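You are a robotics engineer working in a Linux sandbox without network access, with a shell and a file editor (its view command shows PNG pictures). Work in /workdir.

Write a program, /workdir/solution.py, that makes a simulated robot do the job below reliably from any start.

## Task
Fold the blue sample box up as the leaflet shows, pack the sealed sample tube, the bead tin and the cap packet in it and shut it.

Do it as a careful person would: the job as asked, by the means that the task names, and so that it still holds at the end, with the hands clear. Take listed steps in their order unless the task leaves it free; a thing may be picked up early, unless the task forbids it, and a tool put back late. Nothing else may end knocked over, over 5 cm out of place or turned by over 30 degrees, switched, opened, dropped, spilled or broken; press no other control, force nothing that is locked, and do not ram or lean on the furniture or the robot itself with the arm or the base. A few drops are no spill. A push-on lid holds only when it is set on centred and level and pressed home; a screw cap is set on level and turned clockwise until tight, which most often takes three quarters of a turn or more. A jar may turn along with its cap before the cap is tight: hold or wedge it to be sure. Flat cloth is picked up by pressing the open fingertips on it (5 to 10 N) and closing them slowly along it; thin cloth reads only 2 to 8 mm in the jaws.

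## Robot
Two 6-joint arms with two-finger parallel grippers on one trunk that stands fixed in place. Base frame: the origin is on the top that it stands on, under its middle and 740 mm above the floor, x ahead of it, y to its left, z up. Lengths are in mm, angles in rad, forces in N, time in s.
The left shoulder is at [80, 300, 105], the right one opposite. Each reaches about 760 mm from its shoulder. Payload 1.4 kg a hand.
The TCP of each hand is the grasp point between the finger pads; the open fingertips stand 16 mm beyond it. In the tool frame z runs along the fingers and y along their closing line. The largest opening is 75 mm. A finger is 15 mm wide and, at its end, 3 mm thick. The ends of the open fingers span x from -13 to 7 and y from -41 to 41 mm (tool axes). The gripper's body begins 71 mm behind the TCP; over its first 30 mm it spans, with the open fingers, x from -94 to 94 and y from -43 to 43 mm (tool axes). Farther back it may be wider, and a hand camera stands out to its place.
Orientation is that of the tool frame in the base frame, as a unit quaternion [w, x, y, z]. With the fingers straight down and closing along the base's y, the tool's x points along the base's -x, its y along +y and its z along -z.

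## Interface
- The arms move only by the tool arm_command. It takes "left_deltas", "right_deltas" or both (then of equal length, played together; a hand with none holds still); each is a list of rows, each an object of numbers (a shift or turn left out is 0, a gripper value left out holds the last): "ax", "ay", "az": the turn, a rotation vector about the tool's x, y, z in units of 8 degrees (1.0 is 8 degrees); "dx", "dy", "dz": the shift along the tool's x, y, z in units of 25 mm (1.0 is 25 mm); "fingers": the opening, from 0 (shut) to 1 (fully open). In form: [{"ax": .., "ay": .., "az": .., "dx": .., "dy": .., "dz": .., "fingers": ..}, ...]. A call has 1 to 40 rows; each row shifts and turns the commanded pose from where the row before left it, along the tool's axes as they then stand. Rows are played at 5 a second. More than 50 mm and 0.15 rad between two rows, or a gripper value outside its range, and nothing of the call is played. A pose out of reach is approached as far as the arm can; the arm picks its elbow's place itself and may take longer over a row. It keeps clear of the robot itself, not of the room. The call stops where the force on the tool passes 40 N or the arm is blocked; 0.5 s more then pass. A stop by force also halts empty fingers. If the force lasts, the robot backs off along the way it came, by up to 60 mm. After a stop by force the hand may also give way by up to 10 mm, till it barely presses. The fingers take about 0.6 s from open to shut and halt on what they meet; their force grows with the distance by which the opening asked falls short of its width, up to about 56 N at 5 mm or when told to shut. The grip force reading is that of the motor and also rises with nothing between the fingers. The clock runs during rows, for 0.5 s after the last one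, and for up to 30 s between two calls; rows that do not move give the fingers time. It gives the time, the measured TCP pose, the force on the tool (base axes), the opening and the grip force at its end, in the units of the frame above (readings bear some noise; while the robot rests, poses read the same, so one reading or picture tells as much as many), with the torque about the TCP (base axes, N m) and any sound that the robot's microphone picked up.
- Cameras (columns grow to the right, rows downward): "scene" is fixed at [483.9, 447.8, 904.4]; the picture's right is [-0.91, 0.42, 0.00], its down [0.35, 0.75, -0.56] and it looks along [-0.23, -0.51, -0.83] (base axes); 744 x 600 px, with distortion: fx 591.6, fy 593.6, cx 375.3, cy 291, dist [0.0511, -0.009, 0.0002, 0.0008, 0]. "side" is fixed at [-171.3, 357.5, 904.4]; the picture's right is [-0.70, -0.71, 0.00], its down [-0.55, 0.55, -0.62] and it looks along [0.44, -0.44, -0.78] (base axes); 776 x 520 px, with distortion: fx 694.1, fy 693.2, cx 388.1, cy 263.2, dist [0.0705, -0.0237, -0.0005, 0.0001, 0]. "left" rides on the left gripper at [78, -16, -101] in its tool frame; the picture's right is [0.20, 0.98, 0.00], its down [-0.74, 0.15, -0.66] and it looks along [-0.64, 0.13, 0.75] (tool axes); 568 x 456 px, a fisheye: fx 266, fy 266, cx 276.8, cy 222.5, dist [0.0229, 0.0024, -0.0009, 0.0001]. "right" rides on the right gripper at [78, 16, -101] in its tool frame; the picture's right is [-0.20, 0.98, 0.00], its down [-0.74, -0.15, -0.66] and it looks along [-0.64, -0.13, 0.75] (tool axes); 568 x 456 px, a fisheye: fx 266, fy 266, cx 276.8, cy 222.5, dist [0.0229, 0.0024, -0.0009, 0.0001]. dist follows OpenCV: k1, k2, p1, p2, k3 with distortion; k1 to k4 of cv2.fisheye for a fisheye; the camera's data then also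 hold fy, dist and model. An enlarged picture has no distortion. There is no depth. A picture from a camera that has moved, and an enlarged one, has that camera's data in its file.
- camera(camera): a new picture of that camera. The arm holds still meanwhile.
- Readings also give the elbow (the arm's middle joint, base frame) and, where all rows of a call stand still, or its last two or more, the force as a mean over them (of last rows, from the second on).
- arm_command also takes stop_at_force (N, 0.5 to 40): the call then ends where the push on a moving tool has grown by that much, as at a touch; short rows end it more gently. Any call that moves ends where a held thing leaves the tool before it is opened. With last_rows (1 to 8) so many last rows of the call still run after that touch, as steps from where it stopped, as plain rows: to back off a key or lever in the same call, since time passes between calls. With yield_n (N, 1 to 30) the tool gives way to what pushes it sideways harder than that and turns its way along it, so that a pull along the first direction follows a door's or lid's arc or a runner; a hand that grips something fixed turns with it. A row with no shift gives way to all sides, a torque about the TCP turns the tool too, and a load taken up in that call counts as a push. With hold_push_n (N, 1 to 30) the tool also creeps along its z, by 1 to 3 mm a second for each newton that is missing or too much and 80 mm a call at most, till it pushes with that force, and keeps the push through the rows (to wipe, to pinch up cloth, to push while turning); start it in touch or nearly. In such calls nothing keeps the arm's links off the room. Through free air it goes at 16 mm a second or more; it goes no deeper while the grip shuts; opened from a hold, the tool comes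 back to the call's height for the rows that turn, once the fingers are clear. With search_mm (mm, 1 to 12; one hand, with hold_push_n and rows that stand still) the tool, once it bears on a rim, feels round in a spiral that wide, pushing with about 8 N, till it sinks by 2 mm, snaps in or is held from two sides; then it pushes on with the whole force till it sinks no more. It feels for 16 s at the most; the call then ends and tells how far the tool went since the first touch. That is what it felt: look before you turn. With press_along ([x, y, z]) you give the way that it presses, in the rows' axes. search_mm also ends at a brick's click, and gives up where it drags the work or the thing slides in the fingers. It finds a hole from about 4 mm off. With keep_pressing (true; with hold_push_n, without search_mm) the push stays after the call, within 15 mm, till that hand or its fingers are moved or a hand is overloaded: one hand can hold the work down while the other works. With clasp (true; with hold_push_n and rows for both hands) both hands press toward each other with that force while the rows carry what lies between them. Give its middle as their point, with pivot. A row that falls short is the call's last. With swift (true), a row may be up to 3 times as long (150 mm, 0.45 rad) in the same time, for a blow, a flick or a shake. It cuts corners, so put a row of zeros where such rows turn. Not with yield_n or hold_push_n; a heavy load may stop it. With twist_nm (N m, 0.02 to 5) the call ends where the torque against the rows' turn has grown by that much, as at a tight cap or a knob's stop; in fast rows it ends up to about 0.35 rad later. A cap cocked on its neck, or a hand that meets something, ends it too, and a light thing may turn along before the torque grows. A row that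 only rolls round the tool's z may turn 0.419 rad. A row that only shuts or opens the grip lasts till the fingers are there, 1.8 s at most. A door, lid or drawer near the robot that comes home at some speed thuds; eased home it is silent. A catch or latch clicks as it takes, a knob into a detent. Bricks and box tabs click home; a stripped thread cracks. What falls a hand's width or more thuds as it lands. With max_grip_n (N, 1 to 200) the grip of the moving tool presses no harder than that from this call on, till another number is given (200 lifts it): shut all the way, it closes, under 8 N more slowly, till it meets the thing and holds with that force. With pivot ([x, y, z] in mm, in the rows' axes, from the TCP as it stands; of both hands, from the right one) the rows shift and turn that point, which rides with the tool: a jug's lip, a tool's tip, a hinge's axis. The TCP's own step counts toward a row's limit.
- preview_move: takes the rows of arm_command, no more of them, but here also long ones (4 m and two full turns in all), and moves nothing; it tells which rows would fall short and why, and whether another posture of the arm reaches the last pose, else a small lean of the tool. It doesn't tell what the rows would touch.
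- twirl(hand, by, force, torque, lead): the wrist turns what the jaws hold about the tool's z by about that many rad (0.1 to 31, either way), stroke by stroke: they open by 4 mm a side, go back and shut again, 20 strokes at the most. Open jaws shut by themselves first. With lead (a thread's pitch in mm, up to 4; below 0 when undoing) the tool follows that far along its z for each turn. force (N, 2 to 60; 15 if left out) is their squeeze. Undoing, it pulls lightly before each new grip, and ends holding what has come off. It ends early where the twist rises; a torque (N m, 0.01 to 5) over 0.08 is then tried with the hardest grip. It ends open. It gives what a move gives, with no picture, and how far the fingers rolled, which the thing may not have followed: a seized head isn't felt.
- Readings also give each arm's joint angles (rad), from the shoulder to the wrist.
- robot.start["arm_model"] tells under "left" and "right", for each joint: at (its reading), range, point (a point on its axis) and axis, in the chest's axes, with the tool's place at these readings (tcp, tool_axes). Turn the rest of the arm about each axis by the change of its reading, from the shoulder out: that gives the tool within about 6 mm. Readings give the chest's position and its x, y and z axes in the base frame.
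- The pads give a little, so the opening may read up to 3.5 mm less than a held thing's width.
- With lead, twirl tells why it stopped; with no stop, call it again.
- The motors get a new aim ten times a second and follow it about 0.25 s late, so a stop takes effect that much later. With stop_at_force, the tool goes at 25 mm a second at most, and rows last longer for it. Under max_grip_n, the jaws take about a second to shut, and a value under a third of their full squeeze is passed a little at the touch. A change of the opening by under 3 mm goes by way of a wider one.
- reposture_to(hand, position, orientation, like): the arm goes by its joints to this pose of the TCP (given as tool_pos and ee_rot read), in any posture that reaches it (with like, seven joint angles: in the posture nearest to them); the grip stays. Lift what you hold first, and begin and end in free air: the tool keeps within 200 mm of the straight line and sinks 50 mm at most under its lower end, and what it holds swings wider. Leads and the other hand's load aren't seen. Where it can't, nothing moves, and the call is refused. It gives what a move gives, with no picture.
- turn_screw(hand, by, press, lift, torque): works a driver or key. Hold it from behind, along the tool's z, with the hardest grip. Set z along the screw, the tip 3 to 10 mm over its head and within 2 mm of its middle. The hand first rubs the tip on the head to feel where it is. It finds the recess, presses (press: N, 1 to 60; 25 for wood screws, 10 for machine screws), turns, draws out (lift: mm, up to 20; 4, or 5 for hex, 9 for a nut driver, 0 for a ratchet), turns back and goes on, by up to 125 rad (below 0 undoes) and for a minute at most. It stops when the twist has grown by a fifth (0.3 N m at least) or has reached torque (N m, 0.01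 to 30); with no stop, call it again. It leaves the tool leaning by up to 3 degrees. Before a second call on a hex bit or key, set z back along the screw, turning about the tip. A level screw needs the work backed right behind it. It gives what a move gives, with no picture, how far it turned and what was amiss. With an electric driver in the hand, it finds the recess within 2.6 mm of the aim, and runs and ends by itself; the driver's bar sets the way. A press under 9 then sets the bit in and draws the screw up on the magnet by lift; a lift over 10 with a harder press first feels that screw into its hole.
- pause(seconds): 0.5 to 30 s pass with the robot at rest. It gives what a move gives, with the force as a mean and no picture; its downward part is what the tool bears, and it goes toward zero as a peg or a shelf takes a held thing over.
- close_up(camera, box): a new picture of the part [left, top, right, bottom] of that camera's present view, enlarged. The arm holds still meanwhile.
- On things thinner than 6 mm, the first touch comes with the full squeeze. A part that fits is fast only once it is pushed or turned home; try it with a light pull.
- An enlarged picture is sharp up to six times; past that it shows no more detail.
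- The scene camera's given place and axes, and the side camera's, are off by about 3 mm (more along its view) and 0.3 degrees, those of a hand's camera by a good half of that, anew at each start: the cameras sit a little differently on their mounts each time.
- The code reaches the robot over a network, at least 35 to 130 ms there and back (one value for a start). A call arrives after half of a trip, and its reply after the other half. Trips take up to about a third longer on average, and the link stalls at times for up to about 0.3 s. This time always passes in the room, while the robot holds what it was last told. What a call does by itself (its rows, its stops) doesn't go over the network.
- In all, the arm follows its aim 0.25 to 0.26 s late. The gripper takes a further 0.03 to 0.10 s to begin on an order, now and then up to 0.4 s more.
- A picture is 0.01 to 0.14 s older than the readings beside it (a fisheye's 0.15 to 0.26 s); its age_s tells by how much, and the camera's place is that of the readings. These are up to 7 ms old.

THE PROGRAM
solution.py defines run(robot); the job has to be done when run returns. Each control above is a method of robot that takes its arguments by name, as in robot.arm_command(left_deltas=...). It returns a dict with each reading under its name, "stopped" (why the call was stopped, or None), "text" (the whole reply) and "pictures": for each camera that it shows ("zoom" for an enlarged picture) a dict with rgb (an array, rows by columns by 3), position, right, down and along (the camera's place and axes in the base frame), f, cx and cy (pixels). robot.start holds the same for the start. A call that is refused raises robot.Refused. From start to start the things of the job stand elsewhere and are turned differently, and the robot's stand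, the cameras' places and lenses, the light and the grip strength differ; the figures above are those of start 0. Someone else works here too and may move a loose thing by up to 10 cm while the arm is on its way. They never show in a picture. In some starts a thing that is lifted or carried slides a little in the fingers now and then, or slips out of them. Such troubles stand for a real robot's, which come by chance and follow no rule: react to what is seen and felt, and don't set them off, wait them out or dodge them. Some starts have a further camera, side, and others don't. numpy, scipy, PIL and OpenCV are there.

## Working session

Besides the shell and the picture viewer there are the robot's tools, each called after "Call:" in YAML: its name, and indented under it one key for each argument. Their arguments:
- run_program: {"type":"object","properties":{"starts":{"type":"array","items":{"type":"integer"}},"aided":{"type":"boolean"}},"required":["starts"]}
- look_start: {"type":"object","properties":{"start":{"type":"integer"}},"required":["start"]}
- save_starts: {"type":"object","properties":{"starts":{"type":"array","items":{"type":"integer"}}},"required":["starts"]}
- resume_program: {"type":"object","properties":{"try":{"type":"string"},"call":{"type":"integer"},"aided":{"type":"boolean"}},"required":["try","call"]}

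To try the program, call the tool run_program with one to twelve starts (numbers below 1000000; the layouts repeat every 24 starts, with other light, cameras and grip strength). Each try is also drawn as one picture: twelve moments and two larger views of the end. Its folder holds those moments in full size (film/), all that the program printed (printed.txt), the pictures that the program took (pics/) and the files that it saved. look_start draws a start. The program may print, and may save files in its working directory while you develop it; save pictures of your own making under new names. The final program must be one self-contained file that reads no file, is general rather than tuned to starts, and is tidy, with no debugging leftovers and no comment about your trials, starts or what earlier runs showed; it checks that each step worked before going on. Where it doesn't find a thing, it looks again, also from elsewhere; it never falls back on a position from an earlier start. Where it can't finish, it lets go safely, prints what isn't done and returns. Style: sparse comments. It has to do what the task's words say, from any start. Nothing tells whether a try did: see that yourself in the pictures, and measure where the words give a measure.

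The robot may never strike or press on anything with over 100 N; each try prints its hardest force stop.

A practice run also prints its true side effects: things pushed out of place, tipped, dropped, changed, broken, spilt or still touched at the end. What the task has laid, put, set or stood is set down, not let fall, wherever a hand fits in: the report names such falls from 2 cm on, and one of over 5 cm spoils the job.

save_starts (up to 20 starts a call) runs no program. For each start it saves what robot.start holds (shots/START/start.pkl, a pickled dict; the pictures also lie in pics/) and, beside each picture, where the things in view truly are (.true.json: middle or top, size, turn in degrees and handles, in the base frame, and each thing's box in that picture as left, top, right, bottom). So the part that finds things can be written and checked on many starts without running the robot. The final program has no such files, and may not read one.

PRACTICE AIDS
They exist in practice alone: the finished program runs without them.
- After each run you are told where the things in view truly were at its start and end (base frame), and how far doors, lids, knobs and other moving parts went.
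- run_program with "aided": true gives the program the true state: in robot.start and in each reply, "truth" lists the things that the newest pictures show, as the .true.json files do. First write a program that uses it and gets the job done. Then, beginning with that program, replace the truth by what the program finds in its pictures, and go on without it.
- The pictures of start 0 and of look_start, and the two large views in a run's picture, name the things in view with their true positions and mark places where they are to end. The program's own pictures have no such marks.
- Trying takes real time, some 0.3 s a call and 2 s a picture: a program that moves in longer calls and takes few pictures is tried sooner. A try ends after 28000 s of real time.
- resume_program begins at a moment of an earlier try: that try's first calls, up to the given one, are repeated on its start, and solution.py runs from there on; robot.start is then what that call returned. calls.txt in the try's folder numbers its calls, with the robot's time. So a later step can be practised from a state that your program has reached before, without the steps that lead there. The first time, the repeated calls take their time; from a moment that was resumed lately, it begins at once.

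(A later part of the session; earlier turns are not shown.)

```bash
cd /workdir && wc -l src/*.py && cat build.sh s.sh k.sh && cat exp/f1.py && cat dev.py
```

```text
  215 src/a_kin.py
  165 src/b_box.py
  274 src/c_belief.py
  170 src/d_rig.py
   52 src/e_site.py
   94 src/e_things.py
  219 src/f_strokes.py
  473 src/g_fold.py
  164 src/h_pack.py
   15 src/z_run.py
 1841 total
#!/bin/bash
# usage: build.sh exp/file.py   (development build)
cd /workdir; cat src/[a-y]_*.py dev.py $1 > solution.py; python3 -m py_compile solution.py
#!/bin/bash
# summary of a batch: s.sh RUN [width]
cd /workdir
for d in runs/$1_*; do echo "## $d"; grep -E "TROUBLE|SAVED|END|stopped in|out of reach," $d/out.txt | grep -vE "TROUBLE.*(stopped in|out of reach)" | sed -E 's/^[0-9.]+ //; s/ [dr]\[[^]]*\]//g; s/\.[0-9]?([] ])/\1/g; s/\[ +/[/g; s/ z[012] t0//; s/ g0//g; s/^SAVED ([a-z_]+) call ([0-9]+).*/\1:\2/; s/\[.stopped in (row [0-9]+).*limit at ([0-9]+) N.*/STOP \1 \2N/; s/..[a-z]+ hand out of reach, approached as far as the arm can: row [0-9]+ \(/ REACH /; s/ F\[[^]]*\]//; s/ box -?[0-9]+ -?[0-9]+ -?[0-9]+//' | cut -c1-${2:-130} | awk '/^[a-z_]+:[0-9]+$/{printf "%s ",$0; n=1; next}{if(n)print ""; n=0; print}END{if(n)print ""}'; grep -A40 Traceback $d/printed.txt | tail -3 | cut -c1-200; done; date +%T
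#!/bin/bash
# k.sh RUN_DIR FROM TO PATTERN [width] [lines]
cd /workdir; sed -n "/$2/,/$3/p" runs/$1/out.txt | sed -E 's/^[0-9.]+ //; s/\[ +/[/g; s/ r\[[^]]*\]//g; s/\(the readings.*//; s/ z[012] t0//; s/\.[0-9]?([] ])/\1/g; s/ +\]/]/g; s/ g0//' | grep -E "$4" | cut -c1-${5:-150} | head -${6:-40}
def run(robot):
    job = begin(robot)
    try: steps(job, *ALL)
    except RuntimeError: return
    job.stand_clear()
    job.rig.pictures("scene")
    say("END", truth(job.rig, True))


# ---------------------------------------------------------------- development aids
import pickle, time, sys
np.set_printoptions(precision=1, suppress=True, linewidth=200)
OUT = open("out.txt", "a", buffering=1)
def say(*a): print(*a, file=OUT)
SHORT = {"left side":"side-","right side":"side+","left front ear":"fore-","right front ear":"fore+","left back ear":"hind-","right back ear":"hind+","left lid wing":"wing-","right lid wing":"wing+","front wall":"front","wall top":"rim","inner wall":"inner","back wall":"back","lid":"lid","lid flap":"flap"}
LAST = {}
def truth(rig, every=False):
    s = ""
    for t in rig.reply.get("truth") or []:
        if t["name"] == "blue sample box":
            v = "box %g %g %g z%g t%g " % (*t["centre"][:2], t["yaw"], t["centre"][2], t["tilt"])
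            if v != LAST.get("box") or every: s = v + s
            LAST["box"] = v
        if t["name"] in ("sealed sample tube", "bead tin", "cap packet"):
            v = "%s %s %g t%g " % (t["name"].split()[-1], inbox(rig, vec(*t["centre"])).round(), round(wrap(t["yaw"] - rig.belief["place"][2])), t["tilt"])
            k = (*t["centre"], t["yaw"])
            if np.abs(np.subtract(k, LAST.setdefault(t["name"], k))).max() > 1.5: s += v; LAST[t["name"]] = k
        n = SHORT.get(t["name"][16:])
        if n and (abs(t["now"] - LAST.get(n, 0)) >= 1.5 or every and abs(t["now"]) > 1.5): s += "%s=%.0f " % (n, t["now"]); LAST[n] = t["now"]
    return s
def angle(rig, name):
    return next((t["now"] for t in rig.reply.get("truth") or [] if SHORT.get(t["name"][16:]) == name), np.nan)
def inbox(rig, p):
    F = rig.belief.frames()["floor"]; return (p - F[1]) @ F[0]
def show(rig, tag, *hands):
    s = "%5.1f #%d %s" % (rig.reply["clock"], rig.robot.n, tag)
    B = rig.belief.frames()["floor"][0]
    for h in hands:
        a, m = rig.actual(h), rig.aim(h)
        s += " |%s %s d%s r%s F%s o%.1f g%.0f" % (h[0], inbox(rig, a.p), (a.p - m.p) @ B, np.degrees(log(a.R @ m.R.T)) @ B, np.round(rig.force(h) @ B).astype(int), a.opening, rig.reply[h + "_finger_force"])
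    extra = [l[:150] for l in rig.reply["text"].split("\n") if l and not l.startswith(("left_", "right_", "chest", "clock", "stops so far", "left joints", "right joints"))]
    say(" ".join(s.split()), truth(rig), extra or "")
TRAVEL = [0]
def caller(d=2):
    f = sys._getframe(d)
    while f.f_code.co_name in ("go", "travel", "play", "move", "both", "together", "<lambda>"): f = f.f_back
    return "%s:%d" % (f.f_code.co_name, f.f_lineno)
_play, _update, _wait = Rig.play, Belief.update, Rig.wait
CUT = [0]
def play(rig, paths, **o):
    RIG[:] = [rig]; n = max(map(len, paths.values())); k = CUT[0] if CUT[0] and caller(2).split(":")[0] not in ("hold_down", "let_go", "park", "carry") and not TRAVEL[0] else n
    for first in range(0, n, k):
        try: _play(rig, {h: p[first:first + k] or p[-1:] for h, p in paths.items()}, **o)
        finally: show(rig, caller(), *paths)
def wait(rig, s):
    _wait(rig, s); show(rig, "wait")
RIG = []
def update(b, pics, tries=1, unsure=()):
    t0 = time.time(); n = _update(b, pics, tries, unsure); err = ""
    if RIG:
        for h in HINGES:
            e = b[h] - angle(RIG[0], h)
            if abs(e) > 4 and h not in unsure: err += " !%s %.0f(%.0f)" % (h, b[h], b[h] - e)
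        for t in RIG[0].reply.get("truth") or []:
            if t["name"] == "blue sample box" and np.linalg.norm(b["place"][:2] - t["centre"][:2]) > 9: err += " !!place %s" % t["centre"][:2]
    say("   seen", ",".join(p["camera"][:2] for p in pics), "%.2f bare %.2f" % (n, b.bare(pics, unsure)), b["place"], err)
    return n
Rig.play, Belief.update, Rig.wait = play, update, wait
def save(job, name):
    rig = job.rig
    pickle.dump((rig.belief.x, rig.belief.P, {h: tuple(t) for h, t in rig.told.items()}, {n: dict(c, rgb=c["rgb"].shape) for n, c in rig.cameras.items()},
                 {k: v for k, v in vars(job).items() if k not in ("rig", "belief", "site") and not callable(v)}, vars(job.site), rig.robot.n), open(name + ".pkl", "wb"))
    say("SAVED", name, "call", rig.robot.n, truth(rig, True))
class Counted:
    def __init__(self, robot): self.r, self.n, self.start = robot, 0, robot.start
    def __getattr__(self, k):
        f = getattr(self.r, k)
        if k == "Refused": return f
        def g(**a):
            self.n += 1
            return f(**a)
        return g
JOB = globals().get("Job", Folder)
def restore(robot, path, call=None, place=None, **angles):
    x, P, told, cams, extra, site, n = pickle.load(open("/workdir/runs/" + path + ".pkl", "rb"))
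    robot = Counted(robot); robot.n = n; robot.start = dict(robot.pause(seconds=0.5), pictures={n: dict(c, rgb=np.zeros(c["rgb"], np.uint8)) for n, c in cams.items()})
    job = JOB(robot); rig = job.rig; rig.belief.x, rig.belief.P, rig.told = x, P, {h: Pose(*t) for h, t in told.items()}
    vars(job).update(extra); job.site = Site.__new__(Site); vars(job.site).update(site)
    RIG[:] = [rig]; truth(rig)
    if call:
        robot.n = call + 1; rig.told = {h: rig.read(h) for h in SIGN}; rig.moved = set(SIGN)
    if place: rig.belief.assume("place", place, [5, 5, 2])
    for k, v in angles.items(): rig.belief.assume(k.replace("P", "+").replace("M", "-"), v, 1.5)
    return job
def begin(robot):
    job = JOB(Counted(robot)); RIG[:] = [job.rig]
    return job
ALL = ["survey", "raise_sides", "turn_ears", "curl_front", "roll_front", "raise_wings", "raise_flap", "raise_back", "pack", "shut"]
LIMIT = [4]
def steps(job, *names):
    for name in names:
        say("=====", name); fails = []
        def step():
            try: return getattr(job, name)()
            except Trouble as e:
                say("TROUBLE", name, str(e)[:150]); fails.append(e)
                if len(fails) >= LIMIT[0]: raise RuntimeError("giving up")
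                raise
        job.persist(step); save(job, name)
_station, _scan = Folder.station, Belief.scan
def station(job, plans, squared=False):
    t0 = time.time(); k = _station(job, plans, squared)
    say("station", [(c.name, int(c.along[0] + c.along[1]), c.lean) if isinstance(c, Crease) else c for c in (k if isinstance(k, tuple) else [k])], "%.1fs" % (time.time() - t0), job.belief["place"], "margin %.2f" % job.reach(job.belief["place"][None], plans[k])[0], "crowd %.0f" % job.site.crowding(job.belief["place"][None], job.belief["folds"])[0])
    return k
def scan(b, pics, spans):
    a = _scan(b, pics, spans); say("   scan", *["%s %.0f..%.0f -> %.0f true %.0f" % (n, s[0], s[2], v, angle(RIG[0], n)) for (n, s), v in zip(spans.items(), a)])
    return a
Folder.station, Belief.scan = station, scan
_find = find_thing
FULLN = {"sample tube": "sealed sample tube"}
def find_thing(name, view, around, span):
    r = _find(name, view, around, span)
    if span > 12: pickle.dump((name, ({k: v for k, v in view[0].items() if k not in ("blue", "grippers")}, *view[1:]), around, span, RIG[0].reply.get("truth")), open("find%03d_%s.pkl" % (RIG[0].robot.n, name[-3:]), "wb"))
    T = [t for t in RIG[0].reply.get("truth") or [] if t["name"] == FULLN.get(name, name)]
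    if span == 12: say("   find", name, "%.2f" % r[0], r[1], r[2], "true", [(t["centre"], t["yaw"]) for t in T])
    return r
_look, _pictures = Folder.look, Rig.pictures
SHOT = []
def pictures(rig, *cams):
    SHOT[:] = _pictures(rig, *cams); return list(SHOT)
def look(job, cameras, moved=(3, 3, 1)):
    ranges = dict(job.doubt)
    x, P = job.belief.x.copy(), job.belief.P.copy()
    try: return _look(job, cameras, moved)
    finally: keep(job, x, P, moved, ranges)
def keep(job, x, P, moved, ranges):
    pics = [{k: cv2.imencode(".png", v)[1] if k == "rgb" else {h: tuple(g) for h, g in v.items()} if k == "grippers" else v for k, v in p.items() if k != "blue"} for p in SHOT]
    pickle.dump((pics, x, P.astype(np.float32), moved, ranges, job.rig.reply.get("truth")), open("look%03d.pkl" % job.rig.robot.n, "wb"))
Folder.look, Rig.pictures = look, pictures
_travel = Rig.travel
def travel(rig, *a, **k):
    TRAVEL[0] = 1
    try: return _travel(rig, *a, **k)
    finally: TRAVEL[0] = 0
Rig.travel = travel
```

```bash
cd /workdir && cat src/g_fold.py
```

```text
# ---------------------------------------------------------------- folding

ATTEMPTS = 8
STROKES = 8


class Folder:
    """Finds the blank, moves it about the table and makes it up into a box."""

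    def __init__(self, robot):
        self.rig = Rig(robot)
        self.belief = self.rig.belief
        self.near, self.far, self.site = "right", "left", None
        self.doubt, self.lying = {}, {}

    def shape(self):
        return panel_frames((0, 0, 0), self.belief["folds"])

    def other(self, hand):
        return self.far if hand == self.near else self.near

    def move(self, hand, poses, **options):
        return self.rig.go(hand, *self.rig.on_box(*poses), **options)

    def travel(self, hand, pose, height=70.0):
        return self.rig.travel(hand, self.rig.on_box(pose)[0], height)

    def park(self, hand):
        rest = Pose(vec(305, 425 * SIGN[hand], 160), turn(Z, 27 * SIGN[hand]) @ DOWN @ turn(Y, -15), FULL)
        if np.linalg.norm(self.rig.aim(hand).p - rest.p) > 30:
            self.rig.travel(hand, rest, 100)

    def room(self, pose, apart=None):
        """How far the hand stays from the card and from the things that have been seen."""
        points, frames = gripper_points(pose), self.belief.frames()
        solids = [(SLABS[n], *frames[n]) for n in HINGES] + [(THINGS[n].body, *self.lying[n]) for n in self.lying if n != apart]
        return min(solid.distance((points - t) @ R).min() for solid, R, t in solids)

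    # ------------------------------------------------------------ seeing

    def survey(self):
        rig, belief = self.rig, self.belief
        pics = [rig.picture(camera) for camera in rig.cameras]
        belief.assume("place", find_box(list(map(belief.view, pics)), belief["folds"], vec(200, 0), 330, range(-180, 180, 3)), [12, 12, 3])
        if not max([belief.update([pic], 4) for pic in pics]):
            raise Trouble("the blank is not to be seen")
        self.near, self.far = ("left", "right") if belief["place"][1] > 0 else ("right", "left")
        pics += [rig.picture(hand) for hand in SIGN] + self.calibrate(self.far)
        self.park(self.far)
        pics += self.calibrate(self.near) + [rig.picture(camera) for camera in rig.cameras]
        self.site = Site(list(map(belief.view, pics)), rig.box_corners()[:, 0].max())

    def calibrate(self, hand):
        """Looks at the blank from several postures, which tells how the arm and its camera are off."""
        middle = vec(max(self.belief["place"][0], 250), self.belief["place"][1], 0)
        if hand == self.far:
            middle[1] = np.clip(middle[1], -150, 150)
        out = unit((middle - FOOT[hand]) * (1, 1, 0))
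        distance = np.linalg.norm((middle - FOOT[hand])[:2])
        spare = max(0, distance - 400)
        pics = []
        for back, forward, sideways, roll, height in ((0, 0, 0, 0, 100), (30, 20, 25, 45, 80), (30, 10, -25, -45, 80),
                                                      (0, 5, 0, 0, 60)):
            R = turn(np.cross(out, Z), forward + min(spare / 5, 20)) @ turn(out, sideways) @ turn(Z, roll) @ tool(-Z, -out)
            with suppress(Trouble):
                self.rig.go(hand, Pose(middle + height * Z - min(back + spare / 3, distance - 225) * out, R, FULL))
            pics.append(self.rig.picture(hand))
            self.belief.update(pics[-1:], 5)
        return pics

    def overlook(self, at):
        """Brings a hand's camera over a place on the table, and returns which."""
        views = [(hand, Pose(vec(*at[:2], 125) + ahead * side, tool(-Z, side) @ turn(Y, lean), FULL), abs(lean))
                 for hand in SIGN for side in disc(1, 0)[::2] for ahead, lean in ((-5, 0), (60, -15), (-70, 25))]
        hand, pose, _ = max(views, key=lambda v: min(self.rig.ease(v[0], v[1].p, v[1].R), 0.3) + min(self.room(v[1]), 25) / 50
                            - v[2] / 200 - np.linalg.norm(v[1].R - self.rig.aim(v[0]).R) / 50)
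        self.park(self.other(hand))
        self.rig.travel(hand, pose)
        return hand

    def find_again(self, pics, moved):
        """Fits the box's place to the pictures, searching ever more widely."""
        belief, fits = self.belief, []
        x, P = belief.x.copy(), belief.P.copy()
        for stage, (spread, tries) in enumerate(((moved, 2), ((12, 12, 4), 6), ((8, 8, 3), 6))):
            belief.x, belief.P = x.copy(), P.copy()
            if stage == 2:
                pics += [self.rig.picture(camera) for camera in self.rig.cameras]
                views = [belief.view(pic) for pic in pics[-len(self.rig.cameras):]]
                belief.assume("place", find_box(views, belief["folds"], belief["place"], 140, belief["place"][2] + np.arange(-48, 49, 3)), 0)
            belief.loosen("place", spread)
            if share := belief.update(pics, tries, self.doubt):
                bare = belief.bare(pics, self.doubt)
                leap = np.linalg.norm((belief.x - x)[belief.at["place"]]) / moved[0]
                fits.append((share - 2 * bare - min(leap / 50, 0.12), belief.x, belief.P))
                if bare < 0.12 and share > 0.45:
                    return True
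        _, belief.x, belief.P = max(fits, key=lambda fit: fit[0], default=(0, x, P))
        return bool(fits)

    def look(self, cameras, moved=(3, 3, 1)):
        """Finds the box again, and the angles of the panels that are in doubt."""
        belief, pics = self.belief, self.rig.pictures(*cameras)
        for name, span in self.doubt.items():
            belief.assume(name, span[1], 0.01)
        x, P, before = belief.x.copy(), belief.P.copy(), belief["place"].copy()
        found = self.find_again(pics, moved)
        if self.doubt:
            angles = dict(zip(self.doubt, belief.scan(pics, self.doubt)))
            x[belief.at["place"]] = belief["place"]
            belief.x, belief.P = x, P
            for name, angle in angles.items():
                belief.assume(name, angle, 3)
            doubt, self.doubt = self.doubt, {}
            if not (found := self.find_again(pics, moved)):
                self.doubt = doubt
        if not found:
            raise Trouble("the box is not to be seen")
        if np.linalg.norm((belief["place"] - before) * (1, 1, 2)) > 25 + 4 * moved[0]:
            raise Trouble("the box has been moved")

    def withdraw(self, hand):
        rig = self.rig
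        for _ in range(3):
            now = rig.actual(hand)
            if now.p[2] > 60 and hand not in rig.adrift:
                return
            slack = 50 * (now.opening > rig.told[hand].opening + 1)
            loose = rig.aim(hand)._replace(load=np.zeros(6), opening=min(FULL, now.opening + slack))
            out = feasible(hand, loose.shifted(-50 * loose.R[:, 2]))
            with suppress(Trouble):
                rig.go(hand, loose, loose, out, feasible(hand, out.shifted(max(10, 75 - out.p[2]) * Z)), speed=100, max_grip_n=200)

    def stand_clear(self):
        for hand in SIGN:
            self.withdraw(hand)
        for hand in (self.far, self.near, self.far):
            with suppress(Trouble):
                self.park(hand)

    def persist(self, step):
        """Does a step; where it goes wrong, lets go, looks again and goes on from what it sees."""
        for attempt in range(ATTEMPTS):
            try:
                if attempt:
                    self.stand_clear()
                if attempt and self.site:
                    middle = self.rig.box_corners(["floor", *self.doubt]).mean(0)
                    self.belief.loosen("folds", 2.5 * (self.belief["folds"] > 30))
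                    self.look((self.overlook(middle), "scene", "side"), (10, 10, 4))
                return step()
            except Trouble:
                if attempt == ATTEMPTS - 1:
                    raise

    # ------------------------------------------------------------ moving the box

    def reach(self, places, plan):
        """For each place of the box, how easily the hands reach the plan's poses, which are given in the box's frame."""
        turns = Rotation.from_rotvec(np.radians(places[:, 2:]) * Z).as_matrix()
        worst = np.full(len(places), np.inf)
        for hand, poses in plan.items():
            p = np.einsum("nij,kj->nki", turns, np.array([pose.p for pose in poses])) + (places * (1, 1, 0))[:, None]
            worst = np.minimum(worst, self.rig.ease(hand, p, turns[:, None] @ np.array([pose.R for pose in poses])).min(1))
        return worst

    def station(self, plans, squared=False):
        """Brings the box to where one of the plans can be played, and returns its key; the first are liked best.

        A squared box lies with its lid away from the far arm, as the work of two hands needs it.
        """
        upright, rank = 90 - 90 * SIGN[self.near], np.linspace(0, 1, len(plans))
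        for _ in range(5):
            here, folds = self.belief["place"].copy(), self.belief["folds"]
            flat = all(self.reach(here[None], {self.near: [grip, grip.shifted(35 * Z)]})[0] < 0.05 for grip in self.grips())
            if flat:
                places = [here + (x, y, 0) for x in range(-90, 181, 15) for y in range(-120, 121, 15)]
            else:
                places = [(x, y * SIGN[self.near], upright + a) for x in range(220, 351, 13) for y in range(70, 281, 14)
                          for a in range(-45, 46, 15)]
            places = np.array([here, *places])
            askew = np.abs(wrap(places[:, 2] - upright))
            costs = (self.site.crowding(places, folds) / 6 + np.linalg.norm(places[:, :2] - here[:2], axis=1) / 150
                     + np.abs(wrap(places[:, 2] - here[2])) / 150 + np.maximum(places[:, 0] - 330, 0) / 10)
            if not flat:
                costs += askew / 60 + np.abs(places[:, 0] - 300) / 100 + squared * np.maximum(askew - 18, 0) / 4
                costs += np.abs(np.abs(places[:, 1]) - 150) / 100
            costs[0] -= 2.5
            chosen = np.union1d([0], np.argsort(costs)[:700])
            margins = np.array([self.reach(places[chosen], plan) for plan in plans.values()])
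            trespass = np.array([self.site.trespass(places[chosen], sum(map(list, plan.values()), [])) for plan in plans.values()])
            totals = costs[chosen] + trespass / 3 + 60 * np.maximum(0.07 - margins, 0) - 5 * np.minimum(margins, 0.25) + rank[:, None] / 2
            k, best = np.unravel_index(totals.argmin(), totals.shape)
            if chosen[best] == 0:
                break
            (self.drag if flat else self.carry)(places[chosen[best]])
        here = self.belief["place"][None]
        margins = np.array([self.reach(here, plan)[0] for plan in plans.values()])
        trespass = np.array([self.site.trespass(here, sum(map(list, plan.values()), []))[0] for plan in plans.values()])
        if margins.max() < -0.02:
            raise Trouble("no place was found where the hands reach the box")
        return list(plans)[np.argmax(np.minimum(margins, 0.12) + margins / 20 - rank / 30 - trespass / 200)]

    def drag(self, goal):
        """Slides the flat blank under both fingertips."""
        here = self.belief["place"].copy()
        route = np.linspace(here, goal, 4)
        hand = self.near
        spots = [Pose(vec(x, y, CARD), tool(-Z, vec(cosd(a), sind(a), 0)), FULL)
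                 for x in (-35, 0, 35) for y in (-70, -20, 30, 80, 130) for a in range(0, 360, 45)]
        spot = max(spots, key=lambda s: min(self.reach(route, {hand: [s]}).min(), 0.25) - np.linalg.norm(s.p - 45 * Y) / 1000
                   + min(self.room(self.rig.on_box(s.shifted(12 * Z))[0]), 10) / 20)
        self.travel(hand, spot.shifted(30 * Z))
        first = self.rig.on_box(spot)[0]
        shift = vec(*(goal - here)[:2], 0)
        self.rig.go(hand, first.shifted(3 * Z), first.pushing(-7 * Z), speed=70)
        self.rig.go(hand, first.shifted(shift).pushing(-7 * Z + 2.5 * unit(shift)), first.shifted(shift + 3 * Z),
                    first.shifted(shift + 60 * Z), speed=90)
        self.belief.assume("place", goal, [10, 10, 4])
        self.look((hand, "scene", "side"))

    def grips(self):
        """Ways to pinch a standing wall from above, higher up once there may be things inside."""
        height = 29 if self.lying else 22
        for side in SIDES:
            if self.belief[side] > 60:
                for flip in (1, -1):
                    for y in (-12, 8, 25):
                        yield Pose(vec(int(side[-1] + "1") * 81.5, y * flip, height), tool(-Z, flip * Y), 0)
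        if self.belief["inner"] > 80:
            for flip in (1, -1):
                yield Pose(vec(10 * flip, -65.6, height), tool(-Z, flip * X), 0)

    def carry(self, goal):
        """Pinches a wall and slides the box toward the goal, as far as the arm can follow."""
        hand, best = self.near, None
        self.park(self.far)
        grips = list(self.grips())
        for route, crowding in self.site.routes(self.belief["place"].copy(), goal, self.belief["folds"]):
            for grip in grips:
                margins = np.minimum.accumulate(self.reach(route, {hand: [grip, grip.shifted(35 * Z)]}))
                count = int((margins > 0.03).sum())
                merit = count - crowding + 4 * min(margins[max(count - 1, 0)], 0.3)
                if count > 1 and (best is None or merit > best[0]):
                    best = merit, route[:count], grip
        if best is None:
            raise Trouble("the box cannot be taken hold of")
        _, route, grip = best
        wide = 30 if self.lying else 48
        self.travel(hand, grip.shifted(40 * Z).opened(wide))
        self.look((hand,))
        self.move(hand, [grip.opened(wide), grip.opened(26), grip.opened(14), grip, grip, grip], speed=120)
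        held = [grip.placed(turn(Z, place[2]), vec(*place[:2], 0.5))
                for place in route + np.linspace(self.belief["place"] - route[0], 0, len(route))]
        loose = held[-1].opened(wide)
        self.rig.go(hand, *held, held[-1], held[-1], loose, loose, loose.shifted(45 * Z), speed=120)
        self.belief.assume("place", route[-1], [4, 4, 2])
        self.look((hand, "scene"))

    # ------------------------------------------------------------ the folds

    def stance(self, crease):
        rest = self.belief[crease.name]
        hook = LENGTH["rim"] * max(0, cosd(rest + self.belief["rim"])) if crease.name == "front" else 0
        return crease.stance(rest, hook)

    def stances(self, name, spots):
        plans = {}
        for at in spots:
            for flip in (1, -1):
                crease = Crease(name, at, flip)
                u = self.stance(crease)
                plans[name, at, flip] = {self.near: [crease.pose(u, 55, 0, FULL), crease.land(u)[1],
                                                     crease.pose(u, CARD, -33, 55), crease.pose(u, CARD, -33, 15)]}
        return plans

    def raise_panel(self, names, spots, wanted, peak):
        """Bends the panels, stroke by stroke, till they rest at the wanted angle."""
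        hand = self.near
        while left := [name for name in names if self.belief[name] < wanted]:
            self.park(self.far)
            key = self.station({key: plan for name in left for key, plan in self.stances(name, spots).items()})
            crease, here = Crease(*key), self.belief["place"].copy()
            self.travel(hand, crease.pose(self.stance(crease), 55, 0, FULL))
            self.look((hand,))
            for _ in range(STROKES):
                try:
                    self.stroke(hand, crease, peak)
                except Bump:
                    self.withdraw(hand)
                    self.travel(hand, crease.pose(self.stance(crease), 55, 0, FULL))
                self.look((hand, "scene"), (6, 6, 2))
                plan = self.stances(crease.name, spots)[key]
                if self.belief[crease.name] >= wanted or (
                        np.linalg.norm(self.belief["place"] - here) > 12 and self.reach(self.belief["place"][None], plan)[0] < 0.08):
                    break
            else:
                self.rig.barred[hand] += self.rig.on_box(plan[hand][1])
                raise Trouble(f"the panel {crease.name} does not stay up")

    def stroke(self, hand, crease, peak):
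        """Bends a panel from its rest as far toward the peak as one grip allows."""
        rig, rest, u = self.rig, self.belief[crease.name], self.stance(crease)
        above, *down = crease.land(u)
        self.move(hand, [above])
        self.move(hand, down, speed=60)
        likely = max(min(np.interp(rest, (0, 14, 25, 42), (14, 38, 55, 83)), 0.55 * peak), min(rest + 8, 87))
        self.doubt[crease.name] = rest - 6, likely, 48 if rest < 12 else 89
        if rest < 42:
            # a panel that lies flat is lifted by friction on its edge alone, which takes a harder squeeze and ends soon
            prise = rest < 5 and crease.name != "rim"
            self.move(hand, [crease.seat(u, rest).opened(0)] * 4, max_grip_n=12 if rest < 5 else 7)
            for poses in crease.lever(u, rest, 26 if prise else peak):
                self.move(hand, [pose.opened(0) for pose in poses], max_grip_n=17 if prise else 12 if rest < 11 else 9)
                if rig.read(hand).opening < poses[-1].opening - 9:
                    break
            rig.told[hand] = rig.told[hand].opened(poses[-1].opening + 3)
        else:
            poses = crease.carry(u, rest + 3, 2.6, peak)
            closing = [poses[0].opened(opening) for opening in np.arange(FULL, poses[0].opening, -6)]
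            if crease.name in SIDES and peak > 120:
                # a side that is bent far over presses its ears outward
                for ear in ("fore", "hind"):
                    self.belief.assume(ear + crease.name[-1], -8, 7)
            self.move(hand, closing + poses, max_grip_n=200)
        if rig.read(hand).opening > poses[-1].opening - 12 or rest > 15:
            rig.wait(3)
        self.move(hand, crease.leave(u, poses[-1].opened(rig.told[hand].opening)), speed=120, max_grip_n=200)

    def raise_sides(self):
        self.raise_panel(SIDES, (0, -20, 20, -40, 40), 80.5, 156)

    def right_sides(self):
        """Sides that have sagged would hold the ears' tips above the rim."""
        if self.belief["front"] < 30:
            self.raise_panel(SIDES, (20, 10), 73, 95)

    def hold_down(self, hand, poses):
        self.travel(hand, poses[0])
        self.look((hand,))
        self.move(hand, poses[1:2])
        self.move(hand, poses[2:], speed=60)
        if (excess := self.rig.force(hand)[2] - 26) > 2:
            self.move(hand, [poses[-1].pushing(-max(PRESS - excess, 12) * Z)])

    def let_go(self, hand, poses):
        self.move(hand, poses[-2::-1], speed=150)

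    def turn_ears(self):
        for ears, end, hand, holder in (("hind", 1, self.near, self.far), ("fore", -1, self.far, self.near)):
            if not (left := [ears + tag for tag in "+-" if self.belief[ears + tag] < 62]):
                continue
            hold = holding_down(-100 * end, 25, FULL)
            lean = self.station({lean: {holder: [hold[0], hold[2]],
                                        hand: [pose for name in left for pose in ear_sweep(self.shape(), name, lean, -30)[::4]]}
                                 for lean in (42, 36, 27)}, squared=True)
            self.travel(hand, holding_down(100 * end, lean, 36)[0].shifted(25 * Z))
            self.hold_down(holder, hold)
            for name in left:
                self.turn_ear(hand, name, lean)
            self.let_go(holder, hold)

    def turn_ear(self, hand, name, lean):
        def sweep():
            poses = ear_sweep(self.shape(), name, lean, self.belief[name] - 22)
            return [poses[0].opened(62).shifted(lift * Z) for lift in (48, 0)] + poses

        for _ in range(3):
            self.move(hand, sweep()[:1])
            self.belief.loosen(name, 6)
            self.belief.loosen(PANELS[name][0], 4)
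            self.look((hand, "scene", "side"), (2, 2, 1))
            turned, poses = 92 if name.startswith("hind") else 83, sweep()
            self.doubt[name] = -40, turned, 100
            self.move(hand, poses, speed=100)
            self.rig.wait(3)
            back = ear_sweep(self.shape(), name, lean, 66)[::-2]
            self.move(hand, back + [back[-1].shifted(48 * Z)], speed=120)
            self.belief.loosen(PANELS[name][0], 4)
            self.look((hand, "scene"), (2, 2, 1))
            if self.belief[name] > 62:
                return self.belief.assume(name, turned, 2)
        raise Trouble(f"the ear {name} does not stay in")

    def curl_front(self):
        hand, hold = self.far, holding_down(25, 42, 30)
        for _ in range(3):
            if self.belief["rim"] + min(self.belief["front"], 26) > 77:
                return
            self.right_sides()
            if self.belief["front"] + self.belief["rim"] / 2 < 4:
                self.raise_panel(["rim"], (15,), 7, 42)
            plans, rest = {}, self.belief["front"]
            for crease in (Crease("front", at, flip) for at in (9, 35, -20) for flip in (1, -1)):
                start, up, *_ = front_curl(crease, rest)
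                plans[crease] = {self.near: [hold[0], hold[2]], hand: [*start, up[-1]]}
            start, up, down, away = front_curl(self.station(plans, squared=True), rest)
            self.hold_down(self.near, hold)
            self.travel(hand, start[0], 90)
            self.look((hand,))
            self.doubt = {"front": (0, 17, 60), "rim": (0, 70, 94)}
            self.move(hand, start, speed=100)
            self.move(hand, up[:1], speed=35)
            self.move(hand, up[1:], speed=90)
            self.move(hand, down, speed=45)
            self.rig.wait(3)
            self.move(hand, away, speed=120)
            for name in (*SIDES, "fore+", "fore-"):
                self.belief.loosen(name, 5)
            self.look((hand, self.near, "scene"))
            self.let_go(self.near, hold)
        raise Trouble("the rim does not stay bent")

    def roll_front(self):
        hand, hold = self.far, holding_down(25, 42, 30)
        for _ in range(3):
            self.right_sides()
            plans, rest = {}, self.belief["front"] if self.belief["front"] > 30 else min(self.belief["front"], 17)
            for crease in (Crease("front", 9, flip, lean) for lean in (0, 15, -15) for flip in (1, -1)):
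                start, up, over, pinch = front_roll(crease, rest)
                plans[crease] = {self.near: [hold[0], hold[2]], hand: [*start, up[-1], over[2], pinch, pinch.shifted(50 * Z)]}
            start, up, over, pinch = front_roll(self.station(plans, squared=True), rest)
            self.hold_down(self.near, hold)
            self.travel(hand, start[0], 110)
            self.look((hand,))
            self.doubt = {"front": (5, 60, 89), "inner": (0, 50, 96)}
            self.move(hand, start, speed=100)
            self.move(hand, up, speed=70)
            self.rig.heard = ""
            self.move(hand, over, speed=60)
            # the tabs drop into their slots as the pinch eases
            for opening in (9.2, 8.4, 10, 9.2):
                if "click" not in self.rig.heard:
                    self.move(hand, [pinch.opened(5)] * 2 + [pinch] * 3 + [pinch.opened(opening)] * 5)
            self.move(hand, [pinch.opened(30)] * 2 + [pinch.opened(60)] * 2 + [pinch.opened(60).shifted(55 * Z)], speed=90)
            self.let_go(self.near, hold)
            if "click" in self.rig.heard:
                self.doubt = {}
                for name, angle in dict.fromkeys(("front", "fore+", "fore-", *SIDES), 89.3).items() | {("rim", 84), ("inner", 95)}:
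                    self.belief.assume(name, angle, 0.7)
                return
            self.look((hand, self.near, "scene", "side"))
        raise Trouble("the tabs do not click into their slots")

    def raise_wings(self):
        self.raise_panel(WINGS, (0, 10), 83, 155)

    def raise_flap(self):
        self.raise_panel(["flap"], (0, -20, 20), 54, 104)

    def raise_back(self):
        hand, hold = self.near, holding_down(-5, 42, 30)
        for _ in range(3):
            if self.belief["back"] > 34:
                return
            plans = {}
            for crease in (Crease("back", 0, flip, lean) for lean in (0, 20, -20) for flip in (1, -1)):
                tip, push, away = back_lift(crease, self.belief["flap"])
                plans[crease] = {self.far: [hold[0], hold[2]], hand: [*tip[::4], *push[::2], away[-1]]}
            tip, push, away = back_lift(self.station(plans, squared=True), self.belief["flap"])
            self.travel(hand, tip[0], 90)
            self.hold_down(self.far, hold)
            self.look((hand,))
            self.doubt = {"back": (0, 42, 66), "lid": (0, 24, 42)}
            self.move(hand, tip, speed=110)
            self.move(hand, push, speed=110)
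            self.rig.wait(3)
            self.move(hand, away, speed=150)
            self.let_go(self.far, hold)
            self.look((self.far, "scene", "side"))
        raise Trouble("the back wall does not stay up")
```

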